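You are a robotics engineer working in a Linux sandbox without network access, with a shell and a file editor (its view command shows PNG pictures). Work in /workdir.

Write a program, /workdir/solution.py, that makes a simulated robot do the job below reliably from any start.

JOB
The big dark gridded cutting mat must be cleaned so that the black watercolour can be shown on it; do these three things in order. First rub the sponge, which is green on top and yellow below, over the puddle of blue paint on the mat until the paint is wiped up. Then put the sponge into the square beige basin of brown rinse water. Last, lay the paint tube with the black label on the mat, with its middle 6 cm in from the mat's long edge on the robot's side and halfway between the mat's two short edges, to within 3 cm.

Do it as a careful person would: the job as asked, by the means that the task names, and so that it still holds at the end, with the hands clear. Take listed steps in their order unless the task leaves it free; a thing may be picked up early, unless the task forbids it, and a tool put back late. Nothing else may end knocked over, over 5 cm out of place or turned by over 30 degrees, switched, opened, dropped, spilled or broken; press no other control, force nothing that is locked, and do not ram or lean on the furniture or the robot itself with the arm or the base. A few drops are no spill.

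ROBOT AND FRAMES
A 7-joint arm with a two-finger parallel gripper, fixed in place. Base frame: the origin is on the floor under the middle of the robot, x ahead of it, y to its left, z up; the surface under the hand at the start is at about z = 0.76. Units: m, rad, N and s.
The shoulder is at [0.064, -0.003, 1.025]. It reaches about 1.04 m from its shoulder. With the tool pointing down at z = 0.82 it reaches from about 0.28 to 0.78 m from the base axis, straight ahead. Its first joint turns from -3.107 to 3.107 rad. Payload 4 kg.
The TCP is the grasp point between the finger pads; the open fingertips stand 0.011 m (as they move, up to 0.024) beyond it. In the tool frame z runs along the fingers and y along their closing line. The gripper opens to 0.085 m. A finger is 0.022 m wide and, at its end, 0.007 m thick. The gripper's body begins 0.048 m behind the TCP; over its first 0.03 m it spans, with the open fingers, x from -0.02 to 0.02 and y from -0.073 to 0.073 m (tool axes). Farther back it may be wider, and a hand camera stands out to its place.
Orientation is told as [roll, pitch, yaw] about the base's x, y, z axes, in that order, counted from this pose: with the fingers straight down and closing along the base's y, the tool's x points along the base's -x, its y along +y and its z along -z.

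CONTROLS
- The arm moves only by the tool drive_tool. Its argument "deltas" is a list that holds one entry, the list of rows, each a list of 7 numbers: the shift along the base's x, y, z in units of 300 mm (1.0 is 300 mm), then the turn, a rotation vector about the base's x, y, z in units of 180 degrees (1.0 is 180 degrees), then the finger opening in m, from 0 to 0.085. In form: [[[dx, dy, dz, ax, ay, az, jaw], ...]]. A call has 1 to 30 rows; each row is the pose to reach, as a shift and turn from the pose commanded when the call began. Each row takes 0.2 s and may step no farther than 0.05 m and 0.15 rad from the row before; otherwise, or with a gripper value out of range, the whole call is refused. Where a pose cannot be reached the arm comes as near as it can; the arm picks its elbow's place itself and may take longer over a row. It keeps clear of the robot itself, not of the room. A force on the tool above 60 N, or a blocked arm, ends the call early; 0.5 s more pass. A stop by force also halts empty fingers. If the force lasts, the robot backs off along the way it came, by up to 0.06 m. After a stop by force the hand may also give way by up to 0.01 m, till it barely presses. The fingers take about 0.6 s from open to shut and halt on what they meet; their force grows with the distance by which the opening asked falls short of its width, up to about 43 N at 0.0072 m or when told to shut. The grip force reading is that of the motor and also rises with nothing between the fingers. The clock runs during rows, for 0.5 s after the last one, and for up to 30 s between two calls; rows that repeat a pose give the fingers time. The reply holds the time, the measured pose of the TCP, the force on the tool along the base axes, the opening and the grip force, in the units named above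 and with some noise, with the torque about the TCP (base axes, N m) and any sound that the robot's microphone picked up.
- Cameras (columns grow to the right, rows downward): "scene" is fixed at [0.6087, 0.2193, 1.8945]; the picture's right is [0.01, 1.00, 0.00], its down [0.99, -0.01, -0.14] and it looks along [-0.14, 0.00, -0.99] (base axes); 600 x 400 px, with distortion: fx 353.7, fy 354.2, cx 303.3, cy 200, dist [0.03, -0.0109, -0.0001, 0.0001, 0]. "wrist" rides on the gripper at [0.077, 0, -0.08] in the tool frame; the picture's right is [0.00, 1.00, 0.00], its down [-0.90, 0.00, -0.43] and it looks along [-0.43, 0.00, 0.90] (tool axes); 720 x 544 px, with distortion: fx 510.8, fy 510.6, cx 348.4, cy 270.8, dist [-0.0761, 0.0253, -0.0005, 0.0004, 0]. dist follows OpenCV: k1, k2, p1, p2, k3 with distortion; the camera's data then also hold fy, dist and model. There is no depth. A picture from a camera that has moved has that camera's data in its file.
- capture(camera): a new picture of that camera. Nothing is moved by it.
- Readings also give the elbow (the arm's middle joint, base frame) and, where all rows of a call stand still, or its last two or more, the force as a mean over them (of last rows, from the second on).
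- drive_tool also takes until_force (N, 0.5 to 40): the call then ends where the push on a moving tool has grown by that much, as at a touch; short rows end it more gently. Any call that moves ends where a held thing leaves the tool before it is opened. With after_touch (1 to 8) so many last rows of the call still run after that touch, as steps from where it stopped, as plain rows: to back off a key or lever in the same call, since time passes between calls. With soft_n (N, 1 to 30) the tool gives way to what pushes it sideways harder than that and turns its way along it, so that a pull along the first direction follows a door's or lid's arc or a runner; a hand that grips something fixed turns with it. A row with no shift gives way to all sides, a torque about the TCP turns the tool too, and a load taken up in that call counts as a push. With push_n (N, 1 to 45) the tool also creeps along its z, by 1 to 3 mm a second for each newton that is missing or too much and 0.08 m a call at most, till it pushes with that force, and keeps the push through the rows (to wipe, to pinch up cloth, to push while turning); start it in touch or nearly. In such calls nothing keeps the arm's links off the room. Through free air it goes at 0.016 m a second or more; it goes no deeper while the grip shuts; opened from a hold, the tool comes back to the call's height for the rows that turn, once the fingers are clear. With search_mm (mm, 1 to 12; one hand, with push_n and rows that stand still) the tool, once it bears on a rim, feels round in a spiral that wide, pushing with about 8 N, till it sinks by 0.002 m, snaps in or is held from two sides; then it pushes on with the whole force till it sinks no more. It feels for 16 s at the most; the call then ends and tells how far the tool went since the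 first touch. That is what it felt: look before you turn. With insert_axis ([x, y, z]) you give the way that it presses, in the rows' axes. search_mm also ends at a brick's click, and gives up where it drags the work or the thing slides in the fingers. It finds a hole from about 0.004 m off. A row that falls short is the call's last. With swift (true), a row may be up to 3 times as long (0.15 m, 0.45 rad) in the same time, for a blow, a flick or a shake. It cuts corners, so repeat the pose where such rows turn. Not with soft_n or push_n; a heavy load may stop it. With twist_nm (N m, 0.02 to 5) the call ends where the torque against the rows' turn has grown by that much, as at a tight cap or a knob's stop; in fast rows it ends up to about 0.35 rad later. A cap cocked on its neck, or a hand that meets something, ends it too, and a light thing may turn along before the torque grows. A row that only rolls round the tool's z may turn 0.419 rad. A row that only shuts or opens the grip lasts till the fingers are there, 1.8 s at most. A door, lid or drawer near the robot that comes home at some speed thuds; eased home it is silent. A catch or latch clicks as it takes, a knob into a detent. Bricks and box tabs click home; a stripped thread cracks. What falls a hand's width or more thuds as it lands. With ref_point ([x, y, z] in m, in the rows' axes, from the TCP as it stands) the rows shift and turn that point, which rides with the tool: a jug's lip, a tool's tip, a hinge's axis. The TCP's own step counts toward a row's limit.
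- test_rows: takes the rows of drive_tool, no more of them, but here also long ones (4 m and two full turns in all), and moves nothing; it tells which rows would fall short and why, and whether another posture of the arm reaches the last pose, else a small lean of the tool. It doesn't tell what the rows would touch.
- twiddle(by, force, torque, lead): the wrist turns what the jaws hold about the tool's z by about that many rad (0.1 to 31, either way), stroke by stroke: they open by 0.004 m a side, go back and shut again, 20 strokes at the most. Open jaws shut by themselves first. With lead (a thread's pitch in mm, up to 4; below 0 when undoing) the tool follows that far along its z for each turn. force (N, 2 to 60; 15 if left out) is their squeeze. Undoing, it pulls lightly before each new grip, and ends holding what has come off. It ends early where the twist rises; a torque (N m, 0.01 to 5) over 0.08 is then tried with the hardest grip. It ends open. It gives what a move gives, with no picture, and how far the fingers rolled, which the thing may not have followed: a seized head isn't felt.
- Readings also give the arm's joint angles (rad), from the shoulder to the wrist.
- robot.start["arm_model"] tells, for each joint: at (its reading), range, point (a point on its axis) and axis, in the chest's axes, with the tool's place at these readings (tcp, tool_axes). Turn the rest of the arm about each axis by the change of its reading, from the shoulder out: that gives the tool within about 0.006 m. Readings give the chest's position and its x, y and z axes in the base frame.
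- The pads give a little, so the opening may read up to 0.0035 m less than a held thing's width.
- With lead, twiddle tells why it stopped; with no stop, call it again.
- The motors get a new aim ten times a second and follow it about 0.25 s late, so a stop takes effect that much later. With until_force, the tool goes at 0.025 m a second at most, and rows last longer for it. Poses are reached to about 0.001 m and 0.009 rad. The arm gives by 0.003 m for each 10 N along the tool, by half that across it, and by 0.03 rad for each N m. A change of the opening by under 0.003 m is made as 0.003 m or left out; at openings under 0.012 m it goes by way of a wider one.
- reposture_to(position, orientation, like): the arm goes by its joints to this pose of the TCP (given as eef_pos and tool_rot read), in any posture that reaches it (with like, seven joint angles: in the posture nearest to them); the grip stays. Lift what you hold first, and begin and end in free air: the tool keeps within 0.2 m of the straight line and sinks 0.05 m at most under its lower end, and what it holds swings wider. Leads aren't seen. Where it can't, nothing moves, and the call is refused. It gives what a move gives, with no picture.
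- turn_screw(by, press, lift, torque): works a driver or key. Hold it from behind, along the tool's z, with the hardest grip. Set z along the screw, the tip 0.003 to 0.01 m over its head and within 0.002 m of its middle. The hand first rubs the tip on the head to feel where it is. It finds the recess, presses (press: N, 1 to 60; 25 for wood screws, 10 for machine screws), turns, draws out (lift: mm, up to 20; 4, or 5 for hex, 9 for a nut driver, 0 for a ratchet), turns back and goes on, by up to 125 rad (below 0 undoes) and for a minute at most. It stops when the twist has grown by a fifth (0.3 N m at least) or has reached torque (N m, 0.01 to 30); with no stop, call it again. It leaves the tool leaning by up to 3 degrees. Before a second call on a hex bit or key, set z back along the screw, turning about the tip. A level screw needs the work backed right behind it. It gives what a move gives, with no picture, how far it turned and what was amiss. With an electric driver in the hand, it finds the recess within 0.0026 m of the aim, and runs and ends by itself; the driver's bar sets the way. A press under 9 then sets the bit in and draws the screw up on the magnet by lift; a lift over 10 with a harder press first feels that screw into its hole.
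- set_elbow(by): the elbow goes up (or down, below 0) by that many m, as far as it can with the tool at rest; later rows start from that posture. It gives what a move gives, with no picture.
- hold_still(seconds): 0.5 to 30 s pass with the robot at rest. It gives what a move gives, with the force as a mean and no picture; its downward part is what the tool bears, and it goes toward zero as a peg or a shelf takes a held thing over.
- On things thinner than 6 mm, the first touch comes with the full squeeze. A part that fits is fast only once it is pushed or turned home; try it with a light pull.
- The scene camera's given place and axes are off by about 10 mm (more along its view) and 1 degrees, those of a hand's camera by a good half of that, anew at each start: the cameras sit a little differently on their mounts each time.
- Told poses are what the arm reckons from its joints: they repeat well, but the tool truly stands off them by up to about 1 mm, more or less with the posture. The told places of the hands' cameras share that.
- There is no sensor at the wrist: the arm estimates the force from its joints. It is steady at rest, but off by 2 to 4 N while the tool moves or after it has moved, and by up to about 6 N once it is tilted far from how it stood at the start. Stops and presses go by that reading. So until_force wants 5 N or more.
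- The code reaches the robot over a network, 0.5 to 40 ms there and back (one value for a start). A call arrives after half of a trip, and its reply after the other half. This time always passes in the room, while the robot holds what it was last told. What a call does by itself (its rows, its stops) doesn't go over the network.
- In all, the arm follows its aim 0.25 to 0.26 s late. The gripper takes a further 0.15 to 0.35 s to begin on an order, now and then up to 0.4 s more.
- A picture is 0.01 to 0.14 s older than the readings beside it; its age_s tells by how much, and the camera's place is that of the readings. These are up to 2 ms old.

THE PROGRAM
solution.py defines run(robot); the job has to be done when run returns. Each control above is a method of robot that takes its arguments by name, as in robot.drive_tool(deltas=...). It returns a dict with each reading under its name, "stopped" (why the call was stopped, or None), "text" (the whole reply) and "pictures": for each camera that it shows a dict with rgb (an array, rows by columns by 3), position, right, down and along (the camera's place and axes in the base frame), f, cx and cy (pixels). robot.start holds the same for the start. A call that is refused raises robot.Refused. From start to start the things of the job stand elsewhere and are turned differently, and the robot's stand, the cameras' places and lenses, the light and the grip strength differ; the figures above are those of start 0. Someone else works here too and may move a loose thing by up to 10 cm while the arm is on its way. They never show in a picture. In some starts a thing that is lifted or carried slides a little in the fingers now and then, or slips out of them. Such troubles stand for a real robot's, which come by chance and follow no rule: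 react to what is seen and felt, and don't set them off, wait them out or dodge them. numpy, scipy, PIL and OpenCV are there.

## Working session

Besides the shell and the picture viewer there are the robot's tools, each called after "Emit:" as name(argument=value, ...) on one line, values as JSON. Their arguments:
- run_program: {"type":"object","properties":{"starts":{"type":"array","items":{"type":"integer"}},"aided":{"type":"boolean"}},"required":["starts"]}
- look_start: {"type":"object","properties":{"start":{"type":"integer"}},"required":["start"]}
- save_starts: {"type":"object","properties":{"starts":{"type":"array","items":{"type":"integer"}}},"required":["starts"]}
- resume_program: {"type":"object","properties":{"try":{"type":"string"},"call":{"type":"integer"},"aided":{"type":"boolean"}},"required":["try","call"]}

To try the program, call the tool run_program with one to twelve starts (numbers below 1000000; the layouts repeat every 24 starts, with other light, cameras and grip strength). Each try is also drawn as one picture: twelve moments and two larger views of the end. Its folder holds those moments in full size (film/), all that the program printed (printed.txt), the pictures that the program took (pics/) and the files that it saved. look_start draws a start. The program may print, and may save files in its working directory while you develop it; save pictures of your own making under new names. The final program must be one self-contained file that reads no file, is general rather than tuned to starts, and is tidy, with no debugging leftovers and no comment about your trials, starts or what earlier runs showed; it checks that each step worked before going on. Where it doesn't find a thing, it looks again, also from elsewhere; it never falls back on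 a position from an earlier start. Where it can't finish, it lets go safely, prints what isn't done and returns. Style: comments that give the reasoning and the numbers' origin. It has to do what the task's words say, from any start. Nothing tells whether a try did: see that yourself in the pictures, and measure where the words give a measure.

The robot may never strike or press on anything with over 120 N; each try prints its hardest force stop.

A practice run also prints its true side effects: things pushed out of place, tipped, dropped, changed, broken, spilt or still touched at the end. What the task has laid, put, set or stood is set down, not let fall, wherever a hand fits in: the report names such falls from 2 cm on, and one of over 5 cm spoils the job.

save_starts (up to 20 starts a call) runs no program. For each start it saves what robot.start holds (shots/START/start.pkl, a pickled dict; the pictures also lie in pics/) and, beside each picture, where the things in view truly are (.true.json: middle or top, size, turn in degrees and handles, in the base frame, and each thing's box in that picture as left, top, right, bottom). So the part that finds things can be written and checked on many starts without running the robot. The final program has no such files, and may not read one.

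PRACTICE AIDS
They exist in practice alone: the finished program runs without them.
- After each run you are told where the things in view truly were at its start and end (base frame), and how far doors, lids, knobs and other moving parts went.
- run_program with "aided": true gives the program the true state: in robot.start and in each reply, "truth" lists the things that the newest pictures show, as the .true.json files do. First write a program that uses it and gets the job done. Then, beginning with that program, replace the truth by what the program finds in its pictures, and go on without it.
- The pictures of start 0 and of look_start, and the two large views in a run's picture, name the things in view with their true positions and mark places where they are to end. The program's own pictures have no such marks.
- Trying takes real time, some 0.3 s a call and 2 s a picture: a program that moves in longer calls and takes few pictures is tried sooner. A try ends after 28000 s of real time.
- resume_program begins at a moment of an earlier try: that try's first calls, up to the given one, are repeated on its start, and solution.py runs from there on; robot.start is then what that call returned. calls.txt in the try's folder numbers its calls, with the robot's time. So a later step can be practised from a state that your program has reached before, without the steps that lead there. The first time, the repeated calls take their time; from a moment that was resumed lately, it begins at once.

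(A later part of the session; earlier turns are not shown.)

```bash
cd /workdir && ls && cat src/f_job.py
```

```text
dev
pics
runs
shots
solution.py
src
start0
# ---------------------------------------------------------------------------------- the job

# A grip: its shift from the thing's middle along the thing, the TCP's height, the lean that keeps
# the mat in reach, and the openings before and in the grip.
Grip = namedtuple("Grip", "name find shift z lean wide shut")
# The pads take the sponge's upper half and squeeze it by a quarter, about 4 N. Squeezed harder, it
# folds round the fingertips and clings to them.
SPONGE_GRIP = Grip("sponge", find_sponge, 0.0, TABLE_Z + 0.035, np.radians(12), 0.08, 0.047)
# The tube is flat at the crimp, where fingertips would ride over it, and round (13 mm) at the shoulder.
# The tips end 1 mm over the table.
TUBE_GRIP = Grip("black tube", find_tube, 0.015, TABLE_Z + 0.0255, np.radians(8), 0.04, 0.009)
RELEASE = 0.067                     # just wider than the sponge, as there is little room in the basin
HOVER = 0.06
STRAIGHT_DOWN = np.radians(25)      # the lean at which the hand camera looks straight down


def basin_gap(points, basin):
    """How far the nearest of some points is from the basin's walls and its divider."""
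    x, y = ((points[:, :2] - basin.xy) @ unit(basin.angle + turn) for turn in (0, np.pi / 2))
    outside = np.maximum(abs(x), abs(y)) - RIM_OUTER
    inside = np.minimum(RIM_INNER[0] - abs(x), RIM_INNER[1] - abs(y))
    walls = np.max([outside, inside, points[:, 2] - RIM_Z], 0)
    divider = np.max([outside, abs(x - DIVIDER_X) - 0.01, points[:, 2] - DIVIDER_Z], 0)
    return min(walls.min(), divider.min())


class Job:
    def __init__(self, robot):
        self.robot = robot
        self.arm = Arm(robot)
        camera = View(robot.start["pictures"]["wrist"])
        self.camera_at = (camera.place - self.arm.p) @ self.arm.axes
        self.camera_along = camera.axes[:, 2] @ self.arm.axes
        self.mount = np.zeros(6)
        self.mat = self.puddle = self.basin = None
        self.last_seen = {}         # by the thing's name
        self.held = None            # the Grip in use
        self.taken_at = None        # the tool's pose when it closed
        self.foot = None            # the point that lay under the held thing's middle, in tool axes
        self.load = None            # corners of the held sponge, in tool axes

    # ------------------------------------------------------------------------------ looking

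    def look(self):
        p, axes = self.arm.measured()
        solids = [box_points(*box) for box in finger_boxes(self.arm.reading["grip_width"])]
        solids += [] if self.load is None else [self.load]
        picture = self.robot.capture(camera="wrist")["pictures"]["wrist"]
        return View(picture, self.mount, [p + corners @ axes.T for corners in solids])

    def viewpoint(self, xy, distance, turn=0.0, lean=np.radians(20)):
        """The pose from which the hand camera sees the point in mid picture, or past a held sponge."""
        ray = self.camera_along if self.load is None else np.array([-0.08, 0.0, 1.0])
        return within_reach(lambda axes: at(xy, TABLE_Z) - axes @ (self.camera_at + ray * distance),
                            tool_axes(easy_yaw(xy) + turn, lean))

    def look_at(self, xy, distance, turn=0.0, lean=np.radians(20)):
        self.go(*self.viewpoint(xy, distance, turn, lean))
        return self.look()

    def views_round(self, guess):
        """Views of a place from several sides, then of all the table's part that is in reach."""
        if guess is not None:
            for distance, turn in ((0.36, 0.0), (0.42, 1.0), (0.42, -1.0)):
                yield self.look_at(guess, distance, turn)
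        for along, inward in ((0.1, -0.1), (-0.15, -0.1), (-0.4, -0.1), (-0.2, 0.1), (0.1, 0.1), (0.35, 0.05),
                              (0.35, -0.12)):
            yield self.look_at(self.mat.point(along, inward), 0.44)

    def seek(self, name, find):
        for view in self.views_round(self.last_seen[name].xy if name in self.last_seen else None):
            found = find(view, view.centre(), 0.2)
            if found:
                return found
        raise Trouble(f"the {name} is nowhere to be seen")

    def pinpoint(self, name, find, distance):
        """Measures a thing from straight above, where its height cannot shift it in the picture."""
        found = self.last_seen.get(name)
        for _ in range(5):
            aim = self.last_seen[name] = found or self.seek(name, find)
            view = self.look_at(aim.xy, distance, yaw_along(aim.angle, aim.xy) - easy_yaw(aim.xy), STRAIGHT_DOWN)
            found = find(view, aim.xy, 0.05)
            if found and np.linalg.norm(found.xy - aim.xy) < 0.02:
                self.last_seen[name] = found
                return found, view
        raise Trouble(f"the {name} cannot be measured")

    def survey(self):
        """Calibrates the hand camera, measures the mat, and finds the puddle and the basin."""
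        rough = self.spot_mat()
        self.arm.reposture(*self.viewpoint(rough.point(0, -0.06), 0.48))
        # Different heights and turns over the same print show up all six errors of the mount.
        views = [self.look_at(rough.point(along, inward), distance, turn, np.radians(lean))
                 for along, inward, distance, turn, lean in ((0.0, -0.06, 0.48, 0.0, 20), (-0.22, -0.08, 0.46, 0.0, 20),
                                                             (0.05, -0.09, 0.36, -1.2, 12), (0.05, -0.09, 0.26, 0.0, 25),
                                                             (0.15, -0.07, 0.40, 1.2, 12))]
        self.mount, agreeing = calibrate(views)
        if agreeing < 100:
            raise Trouble("the hand camera's pictures do not agree")
        self.measure_mat(rough, views)
        for name, find in (("sponge", find_sponge), ("basin", find_basin), ("black tube", find_tube)):
            found = next(filter(None, (find(view, view.centre(), 0.22) for view in views)), None)
            if found:
                self.last_seen[name] = found
        for view in chain(views, self.views_round(None)):
            self.puddle = find_puddle(view, self.mat)
            if self.puddle is not None:
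                break
        else:
            raise Trouble("no puddle is to be seen on the mat")
        self.measure_basin()

    def spot_mat(self):
        picture = self.robot.start["pictures"]["scene"]
        for swing in (0.9, -1.8, None):
            rough = rough_mat(View(picture))
            if rough:
                return rough
            if swing:       # the arm may be in the scene camera's way
                p = at(0.4 * unit(azimuth(self.arm.p) + swing), 1.1)
                self.arm.reposture(p, tool_axes(easy_yaw(p), 0.0))
                picture = self.robot.capture(camera="scene")["pictures"]["scene"]
        raise Trouble("the mat is nowhere to be seen")

    def measure_mat(self, rough, views):
        points = np.vstack([edge_points(view, rough.middle, rough.angle, 0.08, 0.4) for view in views])
        direction, points = fit_line(points, 0.003) if len(points) else (None, points)
        if len(points) < 60:
            raise Trouble("the mat's long edge cannot be made out")
        edge = Mat.from_edge(direction, points)
        centre = edge.local(rough.middle)[0]
        ends = {1: [], -1: []}
        for farther in (0.0, 0.1, -0.1):
            for side in ends:
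                # 0.1 m in from the corner, the short edge is free of the tape that holds the mat.
                spot = edge.point(centre + side * (MAT_LENGTH / 2 + farther), 0.1)
                along = edge.local(edge_points(self.look_at(spot, 0.42), spot, edge.angle - side * np.pi / 2, 0.12, 0.07))[0]
                if len(along) and (abs(along - np.median(along)) < 0.004).sum() > 12:
                    ends[side].append(np.median(along))
            for left, right in product(*ends.values()):
                if abs(left - right - MAT_LENGTH) < 0.02:
                    self.mat = Mat(edge.point((left + right) / 2, 0), edge.angle, (left - right) / 2)
                    return
        raise Trouble("the mat's short edges cannot be made out")

    def measure_basin(self):
        for distance in (0.36, 0.42, 0.32):     # glare on the water may hide the divider from one place
            basin, view = self.pinpoint("basin", find_basin, distance)
            angle = find_divider(view, basin)
            if angle is not None:
                self.basin = basin._replace(angle=angle)
                return
        raise Trouble("the basin's divider cannot be made out")

    # ------------------------------------------------------------------------------ moving and gripping

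    def gap(self, p, axes, opening):
        points = hand_points(opening)
        return basin_gap(p + (points if self.load is None else np.vstack([points, self.load])) @ axes.T, self.basin)

    def go(self, p, axes):
        """Travels no higher than needed: a hand's width up, or over the rim where the basin is near."""
        height = TABLE_Z + 0.065
        middle = at(self.basin.xy, 0) if self.basin else None
        way = np.linspace(at(self.arm.p, 0), at(p, 0), 20)
        # With its load and the camera, the hand reaches up to 0.1 m round the TCP.
        if middle is None or np.linalg.norm(way - middle, axis=1).min() < RIM_OUTER * np.sqrt(2) + 0.1:
            height = TRAVEL_Z
        self.arm.travel(p, axes, height)

    def grasp_pose(self, grip, found):
        """Fingers on either side of the thing; turned or rolled away from the basin if that is in the way."""
        xy = found.xy + grip.shift * unit(found.angle)
        yaw = yaw_along(found.angle, xy)
        poses = []
        for roll, turn in product(np.radians([0, 6, -6, 12, -12]), (0, np.pi)):
            if abs(wrap(yaw + turn - easy_yaw(found.xy))) < 2.4:
                # The pads bear 0.015 m beyond the TCP.
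                poses.append(within_reach(lambda axes: at(xy - 0.015 * axes[:2, 2], grip.z),
                                          tool_axes(yaw + turn, grip.lean, roll)))
        return max(poses, key=lambda pose: min(self.gap(*pose, grip.wide), 0.004))

    def pick(self, grip, holds):
        for _ in range(5):
            self.held = self.load = None
            if self.arm.opening < OPEN:
                self.arm.rise(TRAVEL_Z)
                self.arm.grip(OPEN)
            found, _ = self.pinpoint(grip.name, grip.find, 0.27)
            p, axes = self.grasp_pose(grip, found)
            self.go(p + HOVER * UP, axes)
            again = grip.find(self.look(), found.xy, 0.015)
            if not again or np.linalg.norm(again.xy - found.xy) > 0.008:
                continue
            self.arm.move(p + 0.02 * UP, step=0.01, opening=grip.wide)
            if not self.arm.move(p, step=0.005, until_force=10):
                continue
            self.arm.grip(grip.shut)
            self.held, self.taken_at, self.foot = grip, (p, axes), (at(found.xy, TABLE_Z) - p) @ axes
            if grip is SPONGE_GRIP:
                self.load = (at(found.xy, TABLE_Z) - p + box_points((-0.05, 0.05), (-0.032, 0.032), (0, SPONGE[2]), 4)
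                             @ turn_by(found.angle * UP).T) @ axes
            self.arm.move(p + 0.04 * UP, step=0.01)
            if holds():
                return
            self.put_back()
        raise Trouble(f"the {grip.name} cannot be picked up")

    def held_pose(self, xy, rise, yaw=None):
        """The pose that has the held thing level, with its middle at xy, `rise` higher than it lay."""
        roll, lean, _ = angles_of(self.taken_at[1])
        return within_reach(lambda axes: at(xy, TABLE_Z + rise) - axes @ self.foot,
                            tool_axes(easy_yaw(xy) if yaw is None else yaw, lean, roll))

    def set_down(self, p, axes):
        self.go(p + 0.035 * UP, axes)
        self.arm.move(p, step=0.005, until_force=8)
        self.arm.grip(self.held.wide)
        self.held = self.load = None
        self.arm.rise(p[2] + HOVER, step=0.015)

    def put_back(self):
        self.set_down(*self.taken_at)

    # ------------------------------------------------------------------------------ the sponge

    def sponge_reach(self):
        """How far the held sponge's green top stands out ahead of the TCP; None with nothing in the grip."""
        view = self.look()
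        view.solids = ()
        p, axes = self.arm.measured()
        top = Top(view, p[:2], 0.08, 0.001, p[2] - 0.005, angles_of(axes)[2] + np.pi)
        green = top.sample(is_green(view.rgb)) > 0.5
        if green[(abs(top.x) < 0.015) & (abs(top.y) < 0.015)].mean() < 0.7:
            return None
        return top.x[green & (abs(top.y) < 0.01)].max()

    def holds_sponge(self):
        reach = self.sponge_reach()
        return reach is not None

    def fetch_sponge(self):
        if self.held is None:
            self.pick(SPONGE_GRIP, self.holds_sponge)

    def still_holds(self, holds):
        if holds():
            return True
        self.last_seen[self.held.name] = self.last_seen[self.held.name]._replace(xy=self.arm.p[:2])
        self.held = self.load = None
        return False

    def rub(self, paint, press):
        """Two zigzags over the paint, along the sponge's length, with the sponge squashed by `press`."""
        along, across = (unit(azimuth(paint.mean(0)) + turn) for turn in (0, np.pi / 2))
        spans = np.array([[(paint @ way).min(), (paint @ way).max()] for way in (along, across)])
        middle = spans[0].mean() * along + spans[1].mean() * across
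        stroke, side = np.maximum(np.ptp(spans, axis=1) / 2 - (0.01, 0.004), (0.022, 0.012))
        yaw = easy_yaw(middle)
        self.go(*self.held_pose(middle, 0.03, yaw))
        if not self.still_holds(self.holds_sponge):
            return
        lanes = np.linspace(-side, side, 2 * int(side / 0.008) + 1)
        spots = [middle + lane * across + stroke * (-1) ** k * along for k, lane in enumerate(np.r_[lanes, lanes[::-1]])]
        self.arm.move(*self.held_pose(middle, -press, yaw), step=0.008, pressing=True)
        self.arm.follow([self.held_pose(spot, -press, yaw) for spot in spots + [middle]], step=0.015, pressing=True)
        self.arm.move(*self.held_pose(middle, 0.03, yaw), step=0.012)
        self.still_holds(self.holds_sponge)

    def paint_left(self):
        """The paint that is left; two low views, as the sponge hides much of each."""
        middle = self.puddle.mean(0)
        seen, left = [], []
        for shift in (-0.02, 0.02, -0.05, 0.05):
            view = self.look_at(middle + shift * unit(azimuth(middle)), 0.2, lean=SPONGE_GRIP.lean)
            top, paint = find_paint(view, self.mat, middle, 0.08)
            seen.append(top.seen)
            left.append(top.xy[paint])
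            if cKDTree(top.xy[np.any(seen, 0)]).query(self.puddle)[0].max() < 0.001:
                return np.vstack(left)
        raise Trouble("the wiped place cannot be seen")

    def wipe(self):
        paint, press = self.puddle, -0.001
        for _ in range(8):
            self.fetch_sponge()
            self.rub(paint, press)
            if self.held is None:
                continue
            before, paint = paint, self.paint_left()
            if len(paint) < 3:
                return
            if len(paint) > 0.6 * len(before):
                press = min(press + 0.002, 0.005)
        raise Trouble("paint is left on the mat")

    def release_pose(self):
        """The sponge level over the water of the large compartment, as low as the fingers can open freely.

        Even a light knock on the divider jolts the basin and makes it slop over.
        """
        # 0.018 m off the middle, the sponge is 5 mm from the divider and the open finger 5 mm from the wall.
        xy = self.basin.xy - 0.018 * unit(self.basin.angle)
        yaw = yaw_along(self.basin.angle + np.pi / 2, xy)
        for rise in np.arange(0.04, 0.08, 0.001):
            p, axes = self.held_pose(xy, rise, yaw)
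            if min(basin_gap(p + hand_points(w) @ axes.T, self.basin) for w in (SPONGE_GRIP.shut, RELEASE)) > 0.0035:
                break
        return p, axes

    def basin_stayed(self):
        """Looks past the held sponge at the basin's far half, and follows the basin if it has been moved."""
        yaw = yaw_along(self.basin.angle + np.pi / 2, self.basin.xy)
        self.go(*self.held_pose(self.basin.xy + 0.05 * unit(yaw), 0.125, yaw))
        view = self.look()
        seen = find_basin(view, self.basin.xy, 0.12)
        if seen:
            turn = wrap(seen.angle - self.basin.angle, np.pi / 2)
            if np.linalg.norm(seen.xy - self.basin.xy) < 0.005 and abs(turn) < 0.07:
                return True
        seen = seen or self.seek("basin", find_basin)
        self.basin = seen._replace(angle=self.basin.angle + wrap(seen.angle - self.basin.angle, np.pi / 2))
        return False

    def rinse(self):
        for _ in range(6):
            self.fetch_sponge()
            if not self.basin_stayed():
                continue
            p, axes = self.release_pose()
            self.go(at(p, TRAVEL_Z), axes)
            if self.still_holds(self.holds_sponge):
                self.arm.move(p, step=0.008, until_force=8)
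                self.arm.grip(RELEASE)
                self.held = self.load = None
                self.arm.rise(TRAVEL_Z, step=0.012)
            if sponge_in_basin(self.look_at(self.basin.xy, 0.32, angles_of(axes)[2] - easy_yaw(p), STRAIGHT_DOWN), self.basin):
                return
        raise Trouble("the sponge is not in the basin")

    # ------------------------------------------------------------------------------ the tube

    def holds_tube(self):
        return self.arm.reading["grip_width"] > TUBE_GRIP.shut + 0.001

    def lay_tube(self):
        goal = self.mat.point(0, GOAL_INSET)
        for _ in range(5):
            self.pick(TUBE_GRIP, self.holds_tube)
            p, axes = self.held_pose(goal, MAT_Z - TABLE_Z)
            self.go(p + 0.035 * UP, axes)
            self.look()
            if self.still_holds(self.holds_tube):
                self.set_down(p, axes)
                self.last_seen["black tube"] = Found(goal, azimuth(goal), 0.0)
            self.arm.rise(TRAVEL_Z)
            self.arm.grip(OPEN)
            tube, _ = self.pinpoint("black tube", find_tube, 0.27)
            if np.linalg.norm(tube.xy - goal) < 0.012:
                return
        raise Trouble("the tube does not lie at its place")

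    def let_go(self):
        if self.held:
            self.put_back()
        self.arm.rise(TRAVEL_Z + 0.05)


def run(robot):
    job = Job(robot)
    steps = [(job.survey, None), (job.wipe, "wiping up the paint"), (job.rinse, "putting the sponge into the basin"),
             (job.lay_tube, "laying the black tube on the mat")]
    try:
        while steps:
            steps[0][0]()
            steps.pop(0)
        print("Done: paint wiped up, sponge in the basin, black tube on the mat.")
    except (Trouble, robot.Refused) as trouble:
        print(f"Stopped, as {trouble}. Not done: " + ", ".join(what for _, what in steps if what) + ".")
    job.let_go()
```

```bash
cd /workdir && cat src/a_head.py src/b_arm.py src/c_view.py
```

```text
"""Wipe the blue paint off the cutting mat, put the sponge in the basin, lay the black tube on the mat.

The scene camera is a few centimetres off at the table, so it only tells where to look. All that
is gripped or measured is seen by the hand camera, whose mount is first calibrated on the table's
print. Things can be moved or can slip, so each one is looked at again just before it is touched,
and each step is checked in a picture afterwards.
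"""
from collections import namedtuple
from itertools import chain, product

import cv2
import numpy as np
from scipy.optimize import least_squares
from scipy.spatial import cKDTree
from scipy.spatial.transform import Rotation

TABLE_Z = 0.76                  # given with the job
MAT_Z = TABLE_Z + 0.002
GOAL_INSET = 0.06               # given with the job

# Sizes of the things (m), measured in calibrated top views.
MAT_LENGTH, MAT_WIDTH = 1.04, 0.46
SPONGE = np.array([0.092, 0.062, 0.032])    # length, width, height
RIM_Z = TABLE_Z + 0.080
RIM_OUTER = 0.080               # half side of the basin
RIM_INNER = (0.069, 0.065)      # half sides of its opening: across and along the divider
DIVIDER_X = 0.0185              # from the basin's middle; the large compartment is on the other side
DIVIDER_Z = TABLE_Z + 0.058
WATER_Z = TABLE_Z + 0.040
TUBE_Z = TABLE_Z + 0.008        # height of a lying tube's outline

# The arm, from its joint model: the wrist is 0.31 m behind the TCP and gets 0.244 to 0.735 m from
# the shoulder. Both ends are avoided, as the arm moves and feels poorly there.
SHOULDER = np.array([0.06, 0.0, 1.025])
HAND_LENGTH = 0.31
WRIST_RANGE = (0.27, 0.715)
OPEN = 0.085
UP = np.array([0.0, 0.0, 1.0])
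TOOL_DOWN = np.diag([-1.0, 1.0, -1.0])
TRAVEL_Z = RIM_Z + 0.07         # TCP height at which the hand and what it holds clear the basin

Found = namedtuple("Found", "xy angle score")


class Trouble(Exception):
    """A step cannot be finished."""


def unit(angle):
    return np.array([np.cos(angle), np.sin(angle)])


def at(xy, z):
    return np.array([xy[0], xy[1], z], float)


def wrap(angle, period=2 * np.pi):
    return (angle + period / 2) % period - period / 2


def turn_by(rotvec):
    return Rotation.from_rotvec(rotvec).as_matrix()


def rotvec_of(matrix):
    return Rotation.from_matrix(matrix).as_rotvec()


# ---------------------------------------------------------------------------------- the hand

def azimuth(p):
    return np.arctan2(p[1] - SHOULDER[1], p[0] - SHOULDER[0])


def easy_yaw(p):
    """The yaw that has the last joint in mid range at p: the camera is then on the far side."""
    return azimuth(p) - np.pi


def yaw_along(angle, p):
    """Of the two yaws that put the fingers on either side of a line, the easier one."""
    return easy_yaw(p) + wrap(angle - easy_yaw(p), np.pi)


def tool_axes(yaw, lean, roll=0.0):
    """Lean tips the fingers to the camera's side and keeps their ends level; roll tips them sideways."""
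    return Rotation.from_euler("xyz", [roll, lean, yaw]).as_matrix() @ TOOL_DOWN


def angles_of(axes):
    return Rotation.from_matrix(axes @ TOOL_DOWN).as_euler("xyz")


def wrist_distance(p, axes):
    return np.linalg.norm(p - HAND_LENGTH * axes[:, 2] - SHOULDER)


def within_reach(place, axes):
    """Tips the tool outward or inward, as little as needed to reach place(axes)."""
    for _ in range(60):
        p = place(axes)
        distance = wrist_distance(p, axes)
        if WRIST_RANGE[0] <= distance <= WRIST_RANGE[1]:
            break
        outward = at(unit(azimuth(p) - np.pi / 2), 0) * (1 if distance > WRIST_RANGE[1] else -1)
        axes = turn_by(outward * np.radians(1)) @ axes
    return place(axes), axes


def tip_depth(opening):
    """How far the fingertips stand beyond the TCP: they swing on an arc, from 0.024 to 0.011 m."""
    return np.interp(opening, [0, 0.03, 0.05, 0.07, OPEN], [0.024, 0.023, 0.021, 0.016, 0.011])


def box_points(x, y, z, n=2):
    return np.stack(np.meshgrid(*(np.linspace(a, b, n) for a, b in (x, y, z))), -1).reshape(-1, 3)


def finger_boxes(opening):
    """Tip, finger and knuckle on each side, as ranges in tool axes (from the hand's side view)."""
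    tip, inner = tip_depth(opening), opening / 2
    return [((-half, half), (side * inner, side * (inner + thick)), (tip - near, tip - far))
            for side in (-1, 1)
            for half, thick, near, far in ((0.011, 0.007, 0.0, 0.006), (0.011, 0.0125, 0.006, 0.04),
                                           (0.018, 0.030, 0.04, 0.06))]


def hand_points(opening):
    """Points all over the fingers, the gripper's body and the camera, in tool axes."""
    body = ((-0.02, 0.02), (-0.073, 0.073), (-0.048, -0.11))
    camera = ((0.04, 0.10), (-0.025, 0.025), (-0.065, -0.11))
    return np.vstack([box_points(*b, 5) for b in finger_boxes(opening)]
                     + [box_points(*b, 12) for b in (body, camera)])


class Arm:
    """Moves the tool through poses in the base frame, and keeps track of the commanded pose."""

    def __init__(self, robot):
        self.robot = robot
        self.reading = robot.start
        self.opening = OPEN
        self.p, self.axes = self.measured()

    def measured(self):
        roll, lean, yaw = self.reading["tool_rot"]
        return np.array(self.reading["eef_pos"], float), tool_axes(yaw, lean, roll)

    def reposture(self, p, axes):
        """Goes to a pose with the elbow up and the rolling joints in mid range; False if refused."""
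        angles = angles_of(axes)
        like = [azimuth(p), 0.4, 0.0, 1.5, 0.0, 1.0, wrap(angles[2] - easy_yaw(p))]
        try:
            self.reading = self.robot.reposture_to(position=p.tolist(), orientation=angles.tolist(),
                                                   like=[float(q) for q in like])
        except self.robot.Refused:
            return False
        self.p, self.axes = self.measured()
        return True

    def follow(self, poses, step=0.04, opening=None, pressing=False, **options):
        """Goes through (position, axes) poses in straight lines; False if it was stopped."""
        self.opening = self.opening if opening is None else opening
        rows, (p0, axes0) = [], (self.p, self.axes)
        for p1, axes1 in poses:
            # The yaw is counted from the easy one, so a turn never runs over the last joint's end.
            a0, a1 = angles_of(axes0), angles_of(axes1)
            for a, p in ((a0, p0), (a1, p1)):
                a[2] = easy_yaw(p) + wrap(a[2] - easy_yaw(p))
            n = int(max(np.linalg.norm(p1 - p0) / step, np.abs(a1 - a0).sum() / 0.14)) + 1
            for share in np.arange(1, n + 1) / n:
                roll, lean, yaw = a0 + share * (a1 - a0)
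                rows.append((p0 + share * (p1 - p0), tool_axes(yaw, lean, roll)))
            p0, axes0 = p1, axes1
        for first in range(0, len(rows), 30):
            part = rows[first:first + 30]
            deltas = [np.r_[(p - self.p) / 0.3, rotvec_of(axes @ self.axes.T) / np.pi, self.opening].tolist()
                      for p, axes in part]
            self.reading = self.robot.drive_tool(deltas=[deltas], **options)
            self.p, self.axes = part[-1]
            # A pressing tool lags by what the arm gives; else a lag means that the command was cut short.
            lag = np.linalg.norm(self.measured()[0] - self.p)
            if self.reading["stopped"] or lag > (0.012 if pressing else 0.003):
                self.p, self.axes = self.measured()
            if self.reading["stopped"]:
                return False
        return True

    def move(self, p, axes=None, **options):
        return self.follow([(np.asarray(p, float), self.axes if axes is None else axes)], **options)

    def rise(self, z, step=0.03):
        if self.p[2] < z - 0.002:
            self.move(*within_reach(lambda _: at(self.p, z), self.axes), step=step)

    def travel(self, p, axes, height=TRAVEL_Z, step=0.04):
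        """Goes up, over and down, and comes again if the way was cut short."""
        for _ in range(2):
            way = [within_reach(lambda _: at(q, height), a)
                   for q, a in ((self.p, self.axes), (p, axes)) if q[2] < height - 0.002]
            if self.follow(way + [(p, axes)], step=step) and np.linalg.norm(self.p - p) < 0.003:
                return

    def grip(self, opening):
        # The fingers begin up to 0.75 s late and take 0.6 s: three rows and the call's pause cover that.
        self.follow([(self.p, self.axes)] * 3, opening=opening, pressing=True)
        return self.reading["grip_width"]


# ---------------------------------------------------------------------------------- pictures

class View:
    """A picture with its camera. `solids` are the corners of what the hand has in the way."""

    def __init__(self, picture, mount=np.zeros(6), solids=()):
        self.rgb = cv2.GaussianBlur(np.asarray(picture["rgb"], np.float32), (0, 0), 0.8) + 1.0
        self.focal = np.array([picture["f"], picture.get("fy", picture["f"])])
        self.middle = np.array([picture["cx"], picture["cy"]])
        self.dist = np.array(picture.get("dist", np.zeros(5)), float)
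        self.told_place = np.array(picture["position"], float)
        told = np.array([picture[name] for name in ("right", "down", "along")], float).T
        self.told_axes = Rotation.from_matrix(told).as_matrix()
        self.solids = solids
        self.remount(mount)

    def remount(self, mount):
        """mount: the camera's true shift and turn from the told pose, in its own axes."""
        self.place = self.told_place + self.told_axes @ mount[:3]
        self.axes = self.told_axes @ turn_by(mount[3:6])

    def pixels(self, points):
        """Columns and rows of points; what is far outside the view stays outside the picture."""
        local = (points - self.place) @ self.axes
        x, y = (np.clip(local[..., i] / np.maximum(local[..., 2], 1e-3), -1.3, 1.3) for i in (0, 1))
        k1, k2, p1, p2, k3 = self.dist
        r2 = x * x + y * y
        gain = 1 + r2 * (k1 + r2 * (k2 + r2 * k3))
        bent = np.stack([x * gain + 2 * p1 * x * y + p2 * (r2 + 2 * x * x),
                         y * gain + 2 * p2 * x * y + p1 * (r2 + 2 * y * y)], -1)
        return (bent * self.focal + self.middle).astype(np.float32)

    def hit(self, rays, z):
        """Where rays, given in the camera's axes, meet the level z."""
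        rays = rays @ self.axes.T
        return (self.place + rays * ((z - self.place[2]) / rays[..., 2:]))[..., :2]

    def centre(self):
        return self.hit(UP, TABLE_Z)

    def clear(self):
        """1 where the picture shows the room, 0 where the hand or its load hides it."""
        hidden = np.zeros(self.rgb.shape[:2], np.uint8)
        for corners in self.solids:
            cv2.fillConvexPoly(hidden, cv2.convexHull(self.pixels(corners).astype(np.int32)), 1)
        return 1.0 - cv2.dilate(hidden, disc(12)).astype(np.float32)


class Top:
    """A view laid flat on the level z: columns run along `angle`, rows at right angles to its left."""

    def __init__(self, view, centre, half, step, z=TABLE_Z, angle=0.0):
        nx, ny = np.ceil(np.broadcast_to(half, 2) / step).astype(int)
        self.x, self.y = np.meshgrid(np.arange(-nx, nx + 1) * step, np.arange(-ny, ny + 1) * step)
        self.xy = centre + self.x[..., None] * unit(angle) + self.y[..., None] * unit(angle + np.pi / 2)
        self.map = view.pixels(np.dstack([self.xy, np.full_like(self.x, z)]))
        self.seen = self.sample(view.clear()) > 0.99

    def sample(self, image):
        return cv2.remap(image.astype(np.float32), self.map, None, cv2.INTER_LINEAR)


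def disc(radius):
    return cv2.getStructuringElement(cv2.MORPH_ELLIPSE, (2 * radius + 1, 2 * radius + 1))


def morph(image, operation, radius):
    return cv2.morphologyEx(image.astype(np.uint8 if image.dtype == bool else np.float32), operation, disc(radius))


def blobs(mask):
    """The mask's connected parts, the largest first."""
    _, labels, stats, _ = cv2.connectedComponentsWithStats(mask.astype(np.uint8))
    return [labels == k + 1 for k in np.argsort(-stats[1:, cv2.CC_STAT_AREA])[:12]]


def match_prints(first, second, reach):
    """Pairs of rays to the same marks on the table, which the views place up to `reach` mm apart."""
    middle = (first.centre() + second.centre()) / 2
    tops = [Top(view, middle, 0.28, 0.001) for view in (first, second)]
    a, b = (top.sample(view.rgb.mean(2)) for top, view in zip(tops, (first, second)))
    half = 14
    wide = half + reach
    usable = cv2.erode((tops[0].seen & tops[1].seen).astype(np.uint8), np.ones((2 * half + 1,) * 2))
    usable[np.maximum(abs(tops[0].x), abs(tops[0].y)) > 0.278 - wide * 0.001] = 0
    corners = cv2.goodFeaturesToTrack(a, 100, 0.03, 12, mask=usable, blockSize=7)
    pairs = []
    for x, y in [] if corners is None else corners[:, 0].astype(int):
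        score = cv2.matchTemplate(b[y - wide:y + wide + 1, x - wide:x + wide + 1],
                                  a[y - half:y + half + 1, x - half:x + half + 1], cv2.TM_CCOEFF_NORMED)
        j, i = np.unravel_index(score.argmax(), score.shape)
        if score[j, i] > 0.8 and 0 < i < 2 * reach and 0 < j < 2 * reach:
            shift = [k - reach + (low - high) / (2 * (low - 2 * peak + high) - 1e-9)
                     for k, (low, peak, high) in ((i, score[j, i - 1:i + 2]), (j, score[j - 1:j + 2, i]))]
            pairs.append([at(tops[0].xy[y, x], TABLE_Z), at(tops[0].xy[y, x] + np.array(shift) * 0.001, TABLE_Z)])
    pairs = np.reshape(pairs, (-1, 2, 3))
    return [(pairs[:, k] - view.place) @ view.axes for k, view in enumerate((first, second))]


def calibrate(views):
    """The mount that makes the views agree on the table, and the number of marks that agree to 1.5 mm."""
    spread = np.array([0.006, 0.006, 0.012, 0.01, 0.01, 0.01])     # the mount's stated errors
    mount, gap = np.zeros(6), np.zeros(0)
    for view in views:
        view.remount(mount)
    for reach, tolerances in ((26, (0.02, 0.008, 0.003, 0.0015)), (5, (0.0015, 0.001))):
        pairs = [(a, b, *match_prints(a, b, reach)) for k, a in enumerate(views) for b in views[:k]
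                 if np.linalg.norm(a.centre() - b.centre()) < 0.3]

        def gaps(trial):
            for view in views:
                view.remount(trial)
            return np.vstack([np.zeros((0, 2))] + [a.hit(ra, TABLE_Z) - b.hit(rb, TABLE_Z) for a, b, ra, rb in pairs])

        # Marks on raised or moved things disagree for good, and lose their weight step by step.
        for tolerance in tolerances:
            weight = 1 / (1 + (gaps(mount) ** 2).sum(1, keepdims=True) / tolerance ** 2)
            mount = least_squares(lambda m: np.r_[(gaps(m) * weight).ravel() / 0.002, m / spread],
                                  mount, x_scale=spread).x
        gap = np.linalg.norm(gaps(mount), axis=1)
    return mount, int((gap < 0.0015).sum())
```

```bash
cd /workdir && cat src/d_find.py src/e_shapes.py; cat dev/debug.py dev/lib.py dev/build.sh
```

```text
# ---------------------------------------------------------------------------------- finding things
# Colours are told by their ratios, which shadows leave alone and a camera's cast shifts by under
# a tenth. Red/green and blue/green are about: sponge's top 0.5, 0.6; its foam 1.15, 0.35;
# mat 1.0, 0.75; cloth 1.05, 0.85; water 1.8, 0.5; paint 0.8, over 2.

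def ratios(rgb):
    return rgb[..., 0] / np.maximum(rgb[..., 1], 1), rgb[..., 2] / np.maximum(rgb[..., 1], 1)


def is_green(rgb):
    red, blue = ratios(rgb)
    return (red < 0.72) & (blue < 0.85)


def is_yellow(rgb):
    red, blue = ratios(rgb)
    return (red > 0.95) & (red < 1.4) & (blue < 0.5)


def is_water(rgb):
    red, blue = ratios(rgb)
    return (red > 1.45) & (blue < 0.8)


def is_paint(rgb):
    red, blue = ratios(rgb)
    return (blue > 1.25) & (blue > 1.3 * red)


def fit_line(points, tolerance):
    """The line through most of the points: its direction and those points."""
    best = np.zeros(len(points), bool)
    for a, b in points[np.random.default_rng(0).integers(len(points), size=(300, 2))]:
        if np.linalg.norm(b - a) > 0.03:
            on = abs((points - a) @ unit(np.arctan2(*(b - a)[::-1]) + np.pi / 2)) < tolerance
            best = on if on.sum() > best.sum() else best
    points = points[best]
    return (np.linalg.svd(points - points.mean(0), full_matrices=False)[2][0] if len(points) > 1 else unit(0)), points


class Mat(namedtuple("Mat", "middle angle half")):
    """The mat's long edge on the robot's side: its middle, the way in from it, and half its length."""

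    @classmethod
    def from_edge(cls, direction, points):
        angle = np.arctan2(direction[1], direction[0]) + np.pi / 2
        angle += np.pi if unit(angle) @ (points.mean(0) - SHOULDER[:2]) < 0 else 0
        offsets = (points - points.mean(0)) @ direction
        return cls(points.mean(0) + direction * (offsets.min() + offsets.max()) / 2, wrap(angle), np.ptp(offsets) / 2)

    def point(self, along, inward):
        return self.middle + along * unit(self.angle + np.pi / 2) + inward * unit(self.angle)

    def local(self, xy):
        return (xy - self.middle) @ unit(self.angle + np.pi / 2), (xy - self.middle) @ unit(self.angle)


def band_mean(image, first, last):
    """For each pixel, the mean of the pixels first..last columns to its right."""
    reach = max(abs(first), abs(last))
    kernel = np.zeros((1, 2 * reach + 1), np.float32)
    kernel[0, reach + first:reach + last + 1] = 1 / (last - first + 1)
    return cv2.filter2D(image.astype(np.float32), -1, kernel, borderType=cv2.BORDER_CONSTANT)


def rough_mat(view):
    """The longest line with printed cloth on the robot's side and darker plain olive beyond."""
    step = 0.005
    red = ratios(view.rgb)[0]
    printed = cv2.blur(abs(red - cv2.blur(red, (7, 7))), (7, 7)) > 0.025
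    smooth = cv2.medianBlur(view.rgb, 5)
    red, blue = ratios(smooth)
    olive = (red > 0.7) & (red < 1.15) & (blue < 0.87) & ~printed
    layers = np.dstack([np.log(smooth.mean(2)), printed, olive])
    best, found = 0.25, None        # a quarter of a metre of edge at the least
    for angle in azimuth(view.centre()) + np.radians(np.arange(-90, 91, 2)):
        top = Top(view, view.centre(), 0.75, step, angle=angle)
        light, cloth, plain = np.moveaxis(top.sample(layers), 2, 0)
        fall = band_mean(light, -4, -1) - band_mean(light, 1, 4)
        edge = np.clip(fall / 0.5, 0, 1) * band_mean(cloth, -8, -2) * band_mean(plain, 4, 14)
        away = top.xy - SHOULDER[:2]
        edge *= (away @ unit(angle) > 0) & (np.linalg.norm(away, axis=2) < 0.9)     # ahead, and in reach
        column = edge.sum(0).argmax()
        if edge[:, column].sum() * step > best:
            best = edge[:, column].sum() * step
            points = top.xy[cv2.medianBlur(edge[:, column], 5).ravel() > 0.3, column]
            found = Mat.from_edge(unit(angle + np.pi / 2), points)
    return found


def fit_shape(view, layers, rate, z, size, period, near, radius):
    """The best place and turn, within `radius` of `near`, of a shape up to `size` from its middle.

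    rate(x, y, mean) scores all places at once. x and y are coordinates in the shape, and
    mean(layer, region) is a layer's mean over the visible part of a region: NaN if too little shows.
    """
    best = Found(np.array(near, float), 0.0, -np.inf)
    coarse = max(size / 26, 0.0015)
    for step, radius, angles in ((coarse, radius, np.arange(0, period, np.radians(7.5))),
                                 (0.0007, 2 * coarse, np.radians(np.arange(-6, 6.1, 1.5)))):
        top = Top(view, best.xy, radius + size, step, z)
        seen = top.seen.astype(np.float32)
        flat = [top.sample(layer) * seen for layer in layers]
        span = np.arange(-int(size / step), int(size / step) + 1) * step
        gx, gy = np.meshgrid(span, span)

        def mean(layer, region, least=0.6):
            kernel = (region / region.sum()).astype(np.float32)
            share = cv2.filter2D(seen, -1, kernel, borderType=cv2.BORDER_CONSTANT)
            total = cv2.filter2D(flat[layer], -1, kernel, borderType=cv2.BORDER_CONSTANT)
            return total / np.where(share > least, share, np.nan)

        angles, best = best.angle + angles, best._replace(score=-np.inf)
        for angle in angles:
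            c, s = unit(angle)
            score = rate(gx * c + gy * s, gy * c - gx * s, mean)
            score[np.isnan(score) | (np.hypot(top.x, top.y) > radius)] = -np.inf
            k = np.unravel_index(score.argmax(), score.shape)
            if score[k] > best.score:
                best = Found(top.xy[k], angle, float(score[k]))
        if best.score == -np.inf:
            break
    return best


def rectangle(x, y, half_x, half_y, grow=0.0):
    return (abs(x) <= half_x + grow) & (abs(y) <= half_y + grow)


def frame(x, y, half_x, half_y, inner, outer):
    return rectangle(x, y, half_x, half_y, outer) & ~rectangle(x, y, half_x, half_y, inner)


def find_sponge(view, near, radius):
    """A green rectangle of the sponge's size with no green round it; the angle is its long side's."""
    half = SPONGE[:2] / 2

    def rate(x, y, mean):
        return mean(0, rectangle(x, y, *half), 0.7) - mean(0, frame(x, y, *half, 0, 0.008), 0.5)

    found = fit_shape(view, [is_green(view.rgb)], rate, TABLE_Z + SPONGE[2], 0.068, np.pi, near, radius)
    return found if found.score > 0.78 else None


def find_basin(view, near, radius):
    """A light rim round a dark inside with brown water in it; the angle is that of one of its sides."""
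    light = np.log(np.minimum(view.rgb.mean(2), 160))       # capped, as the water may glare
    water = is_water(view.rgb)

    def rate(x, y, mean):
        step = mean(0, frame(x, y, *RIM_INNER, 0, 0.007), 0.3) - mean(0, frame(x, y, *RIM_INNER, -0.006, 0), 0.3)
        return step * np.clip(mean(1, rectangle(x, y, *RIM_INNER), 0.15) / 0.25, 0, 1)

    found = fit_shape(view, [light, water], rate, RIM_Z, 0.105, np.pi, near, radius)
    return found if found.score > 0.5 else None


def find_divider(view, basin):
    """The direction from the basin's middle to its divider, whose top is a thin light line in the water."""
    lines = []
    for angle in basin.angle + np.arange(4) * np.pi / 2:
        top = Top(view, basin.xy + DIVIDER_X * unit(angle), (0.012, 0.055), 0.0007, DIVIDER_Z, angle)
        green = top.sample(np.log(view.rgb[..., 1]))
        ridge = np.minimum(green - band_mean(green, -8, -5), green - band_mean(green, 5, 8))
        ridge = np.clip(ridge, 0, 0.7)[top.seen.all(1)][:, 10:-10]
        lines.append((ridge.mean(0).max() if len(ridge) > 15 else 0.0, angle))
    (second, _), (first, angle) = sorted(lines)[-2:]
    return wrap(angle) if first > 0.15 and first > 2 * second else None


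def sponge_in_basin(view, basin):
    """Whether most of a sponge's top shows inside the rim; the rinse water dyes it a greyish pink."""
    top = Top(view, basin.xy, RIM_INNER, 0.001, WATER_Z + 0.01, basin.angle)
    red, blue = ratios(view.rgb)
    soaked = (red > 1.1) & (red < 1.55) & (blue > 0.62)
    return morph((top.sample(soaked) > 0.5) & top.seen, cv2.MORPH_OPEN, 6).sum() * 1e-6 > 0.4 * SPONGE[0] * SPONGE[1]


def find_tube(view, near, radius):
    """A black label between a white crimp and a white cap; the angle points at the cap."""
    dark = np.log(morph(view.rgb.max(2), cv2.MORPH_OPEN, 2))        # opened to rub out the lettering
    white = np.log(view.rgb.min(2))

    def rate(x, y, mean):
        label = np.maximum(mean(0, rectangle(x + 0.0125, y, 0.0115, 0.005)), mean(0, rectangle(x - 0.0115, y, 0.0125, 0.004)))
        ends = np.minimum(mean(1, rectangle(x + 0.0315, y, 0.004, 0.007)), mean(1, rectangle(x - 0.0365, y, 0.004, 0.004)))
        sides = np.minimum(*(mean(0, rectangle(x, y - side, 0.022, 0.002)) for side in (-0.011, 0.011)))
        return ends - label + np.minimum(sides - label - 0.5, 0) + 0.3 * np.minimum(sides - label, 1.5)

    found = fit_shape(view, [dark, white], rate, TUBE_Z, 0.043, 2 * np.pi, near, radius)
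    return found if found.score > 1.3 else None


def find_paint(view, mat, near, radius):
    """A grid of square millimetres, and those of them that show paint on the mat."""
    top = Top(view, near, radius, 0.001, MAT_Z)
    along, inward = mat.local(top.xy)
    on_mat = (abs(along) < mat.half) & (inward > 0) & (inward < MAT_WIDTH)
    return top, (top.sample(is_paint(view.rgb)) > 0.5) & top.seen & on_mat


def find_puddle(view, mat):
    """The points of the largest patch of paint, if it is a puddle and all of it is in view."""
    top, paint = find_paint(view, mat, view.centre(), 0.3)
    for patch in blobs(morph(paint, cv2.MORPH_CLOSE, 4))[:1]:
        if patch.sum() > 500 and top.seen[morph(patch, cv2.MORPH_DILATE, 5) > 0].all():
            return top.xy[patch]
    return None


def edge_points(view, start, angle, depth, width):
    """Where lighter cloth ends and the dark mat begins, on lines along `angle` round `start`."""
    top = Top(view, start, (depth + 0.03, width), 0.001, MAT_Z, angle)
    if not top.seen.any():
        return np.zeros((0, 2))
    light = np.maximum(top.sample(view.rgb.mean(2)), 1)
    dark, bright = np.percentile(light[top.seen], [20, 80])
    light[morph(light > 1.4 * bright, cv2.MORPH_DILATE, 2) > 0] = dark      # a streak of sun is no cloth
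    # The median takes out the mat's grid and the closing the cloth's print.
    light = np.log(morph(cv2.medianBlur(light, 5), cv2.MORPH_CLOSE, 5))
    fall = np.minimum(band_mean(light, -4, -1) - band_mean(light, 1, 4),
                      band_mean(light, -20, -1) - band_mean(light, 1, 20))
    fall[band_mean(top.seen, -21, 21) < 0.999] = 0
    rows = np.arange(0, len(fall), 3)
    columns = fall[rows].argmax(1)
    return top.xy[rows, columns][fall[rows, columns] > 0.4]


# ---- debugging wrappers (development only)
import time as _time, functools as _ft
_state = {'truth': {}, 'n': 0, 'depth': 0}
_lf = open('log.txt', 'w')
def _log(x): _lf.write(x + '\n'); _lf.flush()
def _fmt(x):
    if isinstance(x, Found): return 'F(%.4f %.4f %.0f s%.2f)' % (*x.xy, np.degrees(x.angle), x.score)
    if isinstance(x, Mat): return 'Mat(%.4f %.4f %.2f h%.3f)' % (*x.middle, np.degrees(x.angle), x.half)
    if isinstance(x, Grip): return x.name
    if isinstance(x, View): return 'V'
    if isinstance(x, np.ndarray):
        if x.shape == (3, 3): return 'rly' + str(np.round(np.degrees(angles_of(x))).astype(int).tolist())
        return str(np.round(x, 4).tolist()) if x.size < 7 else 'arr%s' % (x.shape,)
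    if isinstance(x, (tuple, list)): return '(' + ', '.join(_fmt(y) for y in x) + ')'
    if isinstance(x, (float, np.floating)): return '%.4f' % x
    if callable(x): return ''
    return str(x)
def _wrap(f, name, skip):
    @_ft.wraps(f)
    def g(*a, **k):
        t = _time.process_time(); big = name in _BIG
        if big: _log('  ' * _state['depth'] + '> %s %s' % (name, ' '.join(_fmt(x) for x in a[skip:]))); _state['depth'] += 1
        try: r = f(*a, **k)
        finally: _state['depth'] -= big
        if not big or r is not None: _log('  ' * _state['depth'] + '%s %s -> %s  [%.1fs]' % (name, '' if big else ' '.join(_fmt(x) for x in a[skip:] if not isinstance(x, (View, Mat))), _fmt(r), _time.process_time() - t))
        return r
    return g
_BIG = ('survey', 'wipe', 'rinse', 'lay_tube', 'pick', 'seek', 'rub', 'set_down', 'let_go')
for _n in ('find_sponge', 'find_basin', 'find_tube', 'find_divider', 'sponge_in_basin', 'find_puddle', 'calibrate', 'rough_mat', 'held_sponge', 'held_tube'):
    if _n in globals(): globals()[_n] = _wrap(globals()[_n], _n, 0 if _n != 'calibrate' else 1)
SPONGE_GRIP = SPONGE_GRIP._replace(find=find_sponge); TUBE_GRIP = TUBE_GRIP._replace(find=find_tube)
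for _n in _BIG + ('grasp_pose', 'sponge_reach', 'holds_tube', 'holds_sponge', 'paint_left', 'release_pose', 'basin_stayed'):
    if hasattr(Job, _n): setattr(Job, _n, _wrap(getattr(Job, _n), _n, 1))
class _Spy:
    def __init__(s, r): s.r = r; s.start = r.start; s.Refused = r.Refused; s.note(r.start, 'start')
    def note(s, rep, name, extra=''):
        moved = ''
        for t in rep.get('truth', []):
            if t['name'] in ('sponge', 'brush basin', 'black paint tube', 'white paint tube'):
                c = np.array(t['centre']); o = _state['truth'].get(t['name'])
                if o is None or np.linalg.norm(c - o) > 0.0015:
                    _state['truth'][t['name']] = c
                    rel = ''
                    if 'eef_pos' in rep and np.linalg.norm(c - rep['eef_pos']) < 0.06:
                        rr, ll, yy = rep['tool_rot']; rel = ' rel%s' % np.round((c - rep['eef_pos']) @ tool_axes(yy, ll, rr) * 1000).astype(int).tolist()
                    moved += ' {%s %s %s%s}' % (t['name'][:6], t['centre'], (t.get('yaw'), t.get('tilt')) if 'yaw' in t else t.get('top_z'), rel)
        if name == 'capture': _log('  ' * _state['depth'] + '#%d pic%s' % (_state['n'], moved))
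        else: _log('  ' * _state['depth'] + '#%d %s%s t%.0f %s F%s w%.4f/%.1f%s%s%s' % (_state['n'], name[:5], extra, rep['clock'], rep['eef_pos'], rep['ft_force'], rep['grip_width'], rep['finger_force'], ' STOP ' + str(rep['stopped']) if rep.get('stopped') else '', ''.join(' SOUND ' + l for l in rep.get('text', '').split('\n') if 'sound' in l.lower()), moved))
    def __getattr__(s, name):
        def f(**k):
            _state['n'] += 1
            rep = getattr(s.r, name)(**k); s.note(rep, name, '(%d)' % len(k['deltas'][0]) if 'deltas' in k else ''); return rep
        return f
_run = run
def run(robot):
    _run(_Spy(robot))
import sys,glob,json,os,pickle
src=''.join(open(f).read() for f in sorted(glob.glob('/workdir/src/[a-y]_*.py')))
exec(src)
from mont import mont
from geo import load,truth
ids=sorted(int(x) for x in os.listdir('/workdir/shots'))
def loadpic(path):
    p=json.load(open(path.replace('.png','.json'))); p['rgb']=cv2.imread(path)[...,::-1].copy(); return p
def bgr(x,g=1.5): return np.clip(x[...,::-1]*g,0,255).astype('u1').copy()
CAMR=np.array([[0,1,0],[-0.9026,0,-0.4306],[-0.4306,0,0.9026]]).T
def wview(path,mount=np.zeros(6),w=0.085,load=None):
    p=loadpic(path); v=View(p,mount); axes=v.told_axes@CAMR.T; tcp=v.told_place-axes@[0.077,0,-0.079]
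    v.solids=[tcp+c@axes.T for c in [box_points(*b) for b in finger_boxes(w)]+([] if load is None else [load])]; v.tcp=tcp; v.tool=axes
    return v
def tr(i):
    t=truth(i%24); m=np.array(t['cutting mat']['top'][:2]); C=np.array(t['sponge']['corners']); e=max([C[1]-C[0],C[2]-C[1]],key=np.linalg.norm)
    return dict(mat=Mat(m-0.19*unit(np.pi/4),np.pi/4,0.52),sponge=Found(np.array(t['sponge']['centre'][:2]),np.arctan2(e[1],e[0]),0),basin=Found(np.array(t['brush basin']['centre'][:2]),np.radians(t['brush basin']['yaw']),0),tube=Found(np.array(t['black paint tube']['centre'][:2]),np.pi/4,0))
def cmp(f,t,per=2*np.pi):
    if f is None: return '-'
    return '(%.1f %.1f %s s%.2f)'%(*((f.xy-t.xy)*1000),'?' if f.angle is None else '%.0f'%np.degrees(wrap(f.angle-t.angle,per)),f.score)
import re
def runlog(R): return open(R+'/log.txt' if os.path.exists(R+'/log.txt') else R+'/printed.txt').read().split('\n')
def runmount(R): return np.array(eval(re.search(r'calibrate\s+-> \((\[.*?\])',' '.join(runlog(R))).group(1)))
def picbefore(R,i):
    L=runlog(R); return sorted(glob.glob(R+'/pics/*wrist.png'))[sum(' pic' in l and '#' in l for l in L[:i])]
_ax=tool_axes(np.pi,np.radians(12))
LOAD=(np.array([0.003,0,0.76-0.795])+box_points((-0.05,0.05),(-0.032,0.032),(0,0.032),4))@_ax
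cd /workdir; cat src/[a-y]_*.py $1 > solution.py; python3 -m py_compile solution.py && rm -rf __pycache__
```

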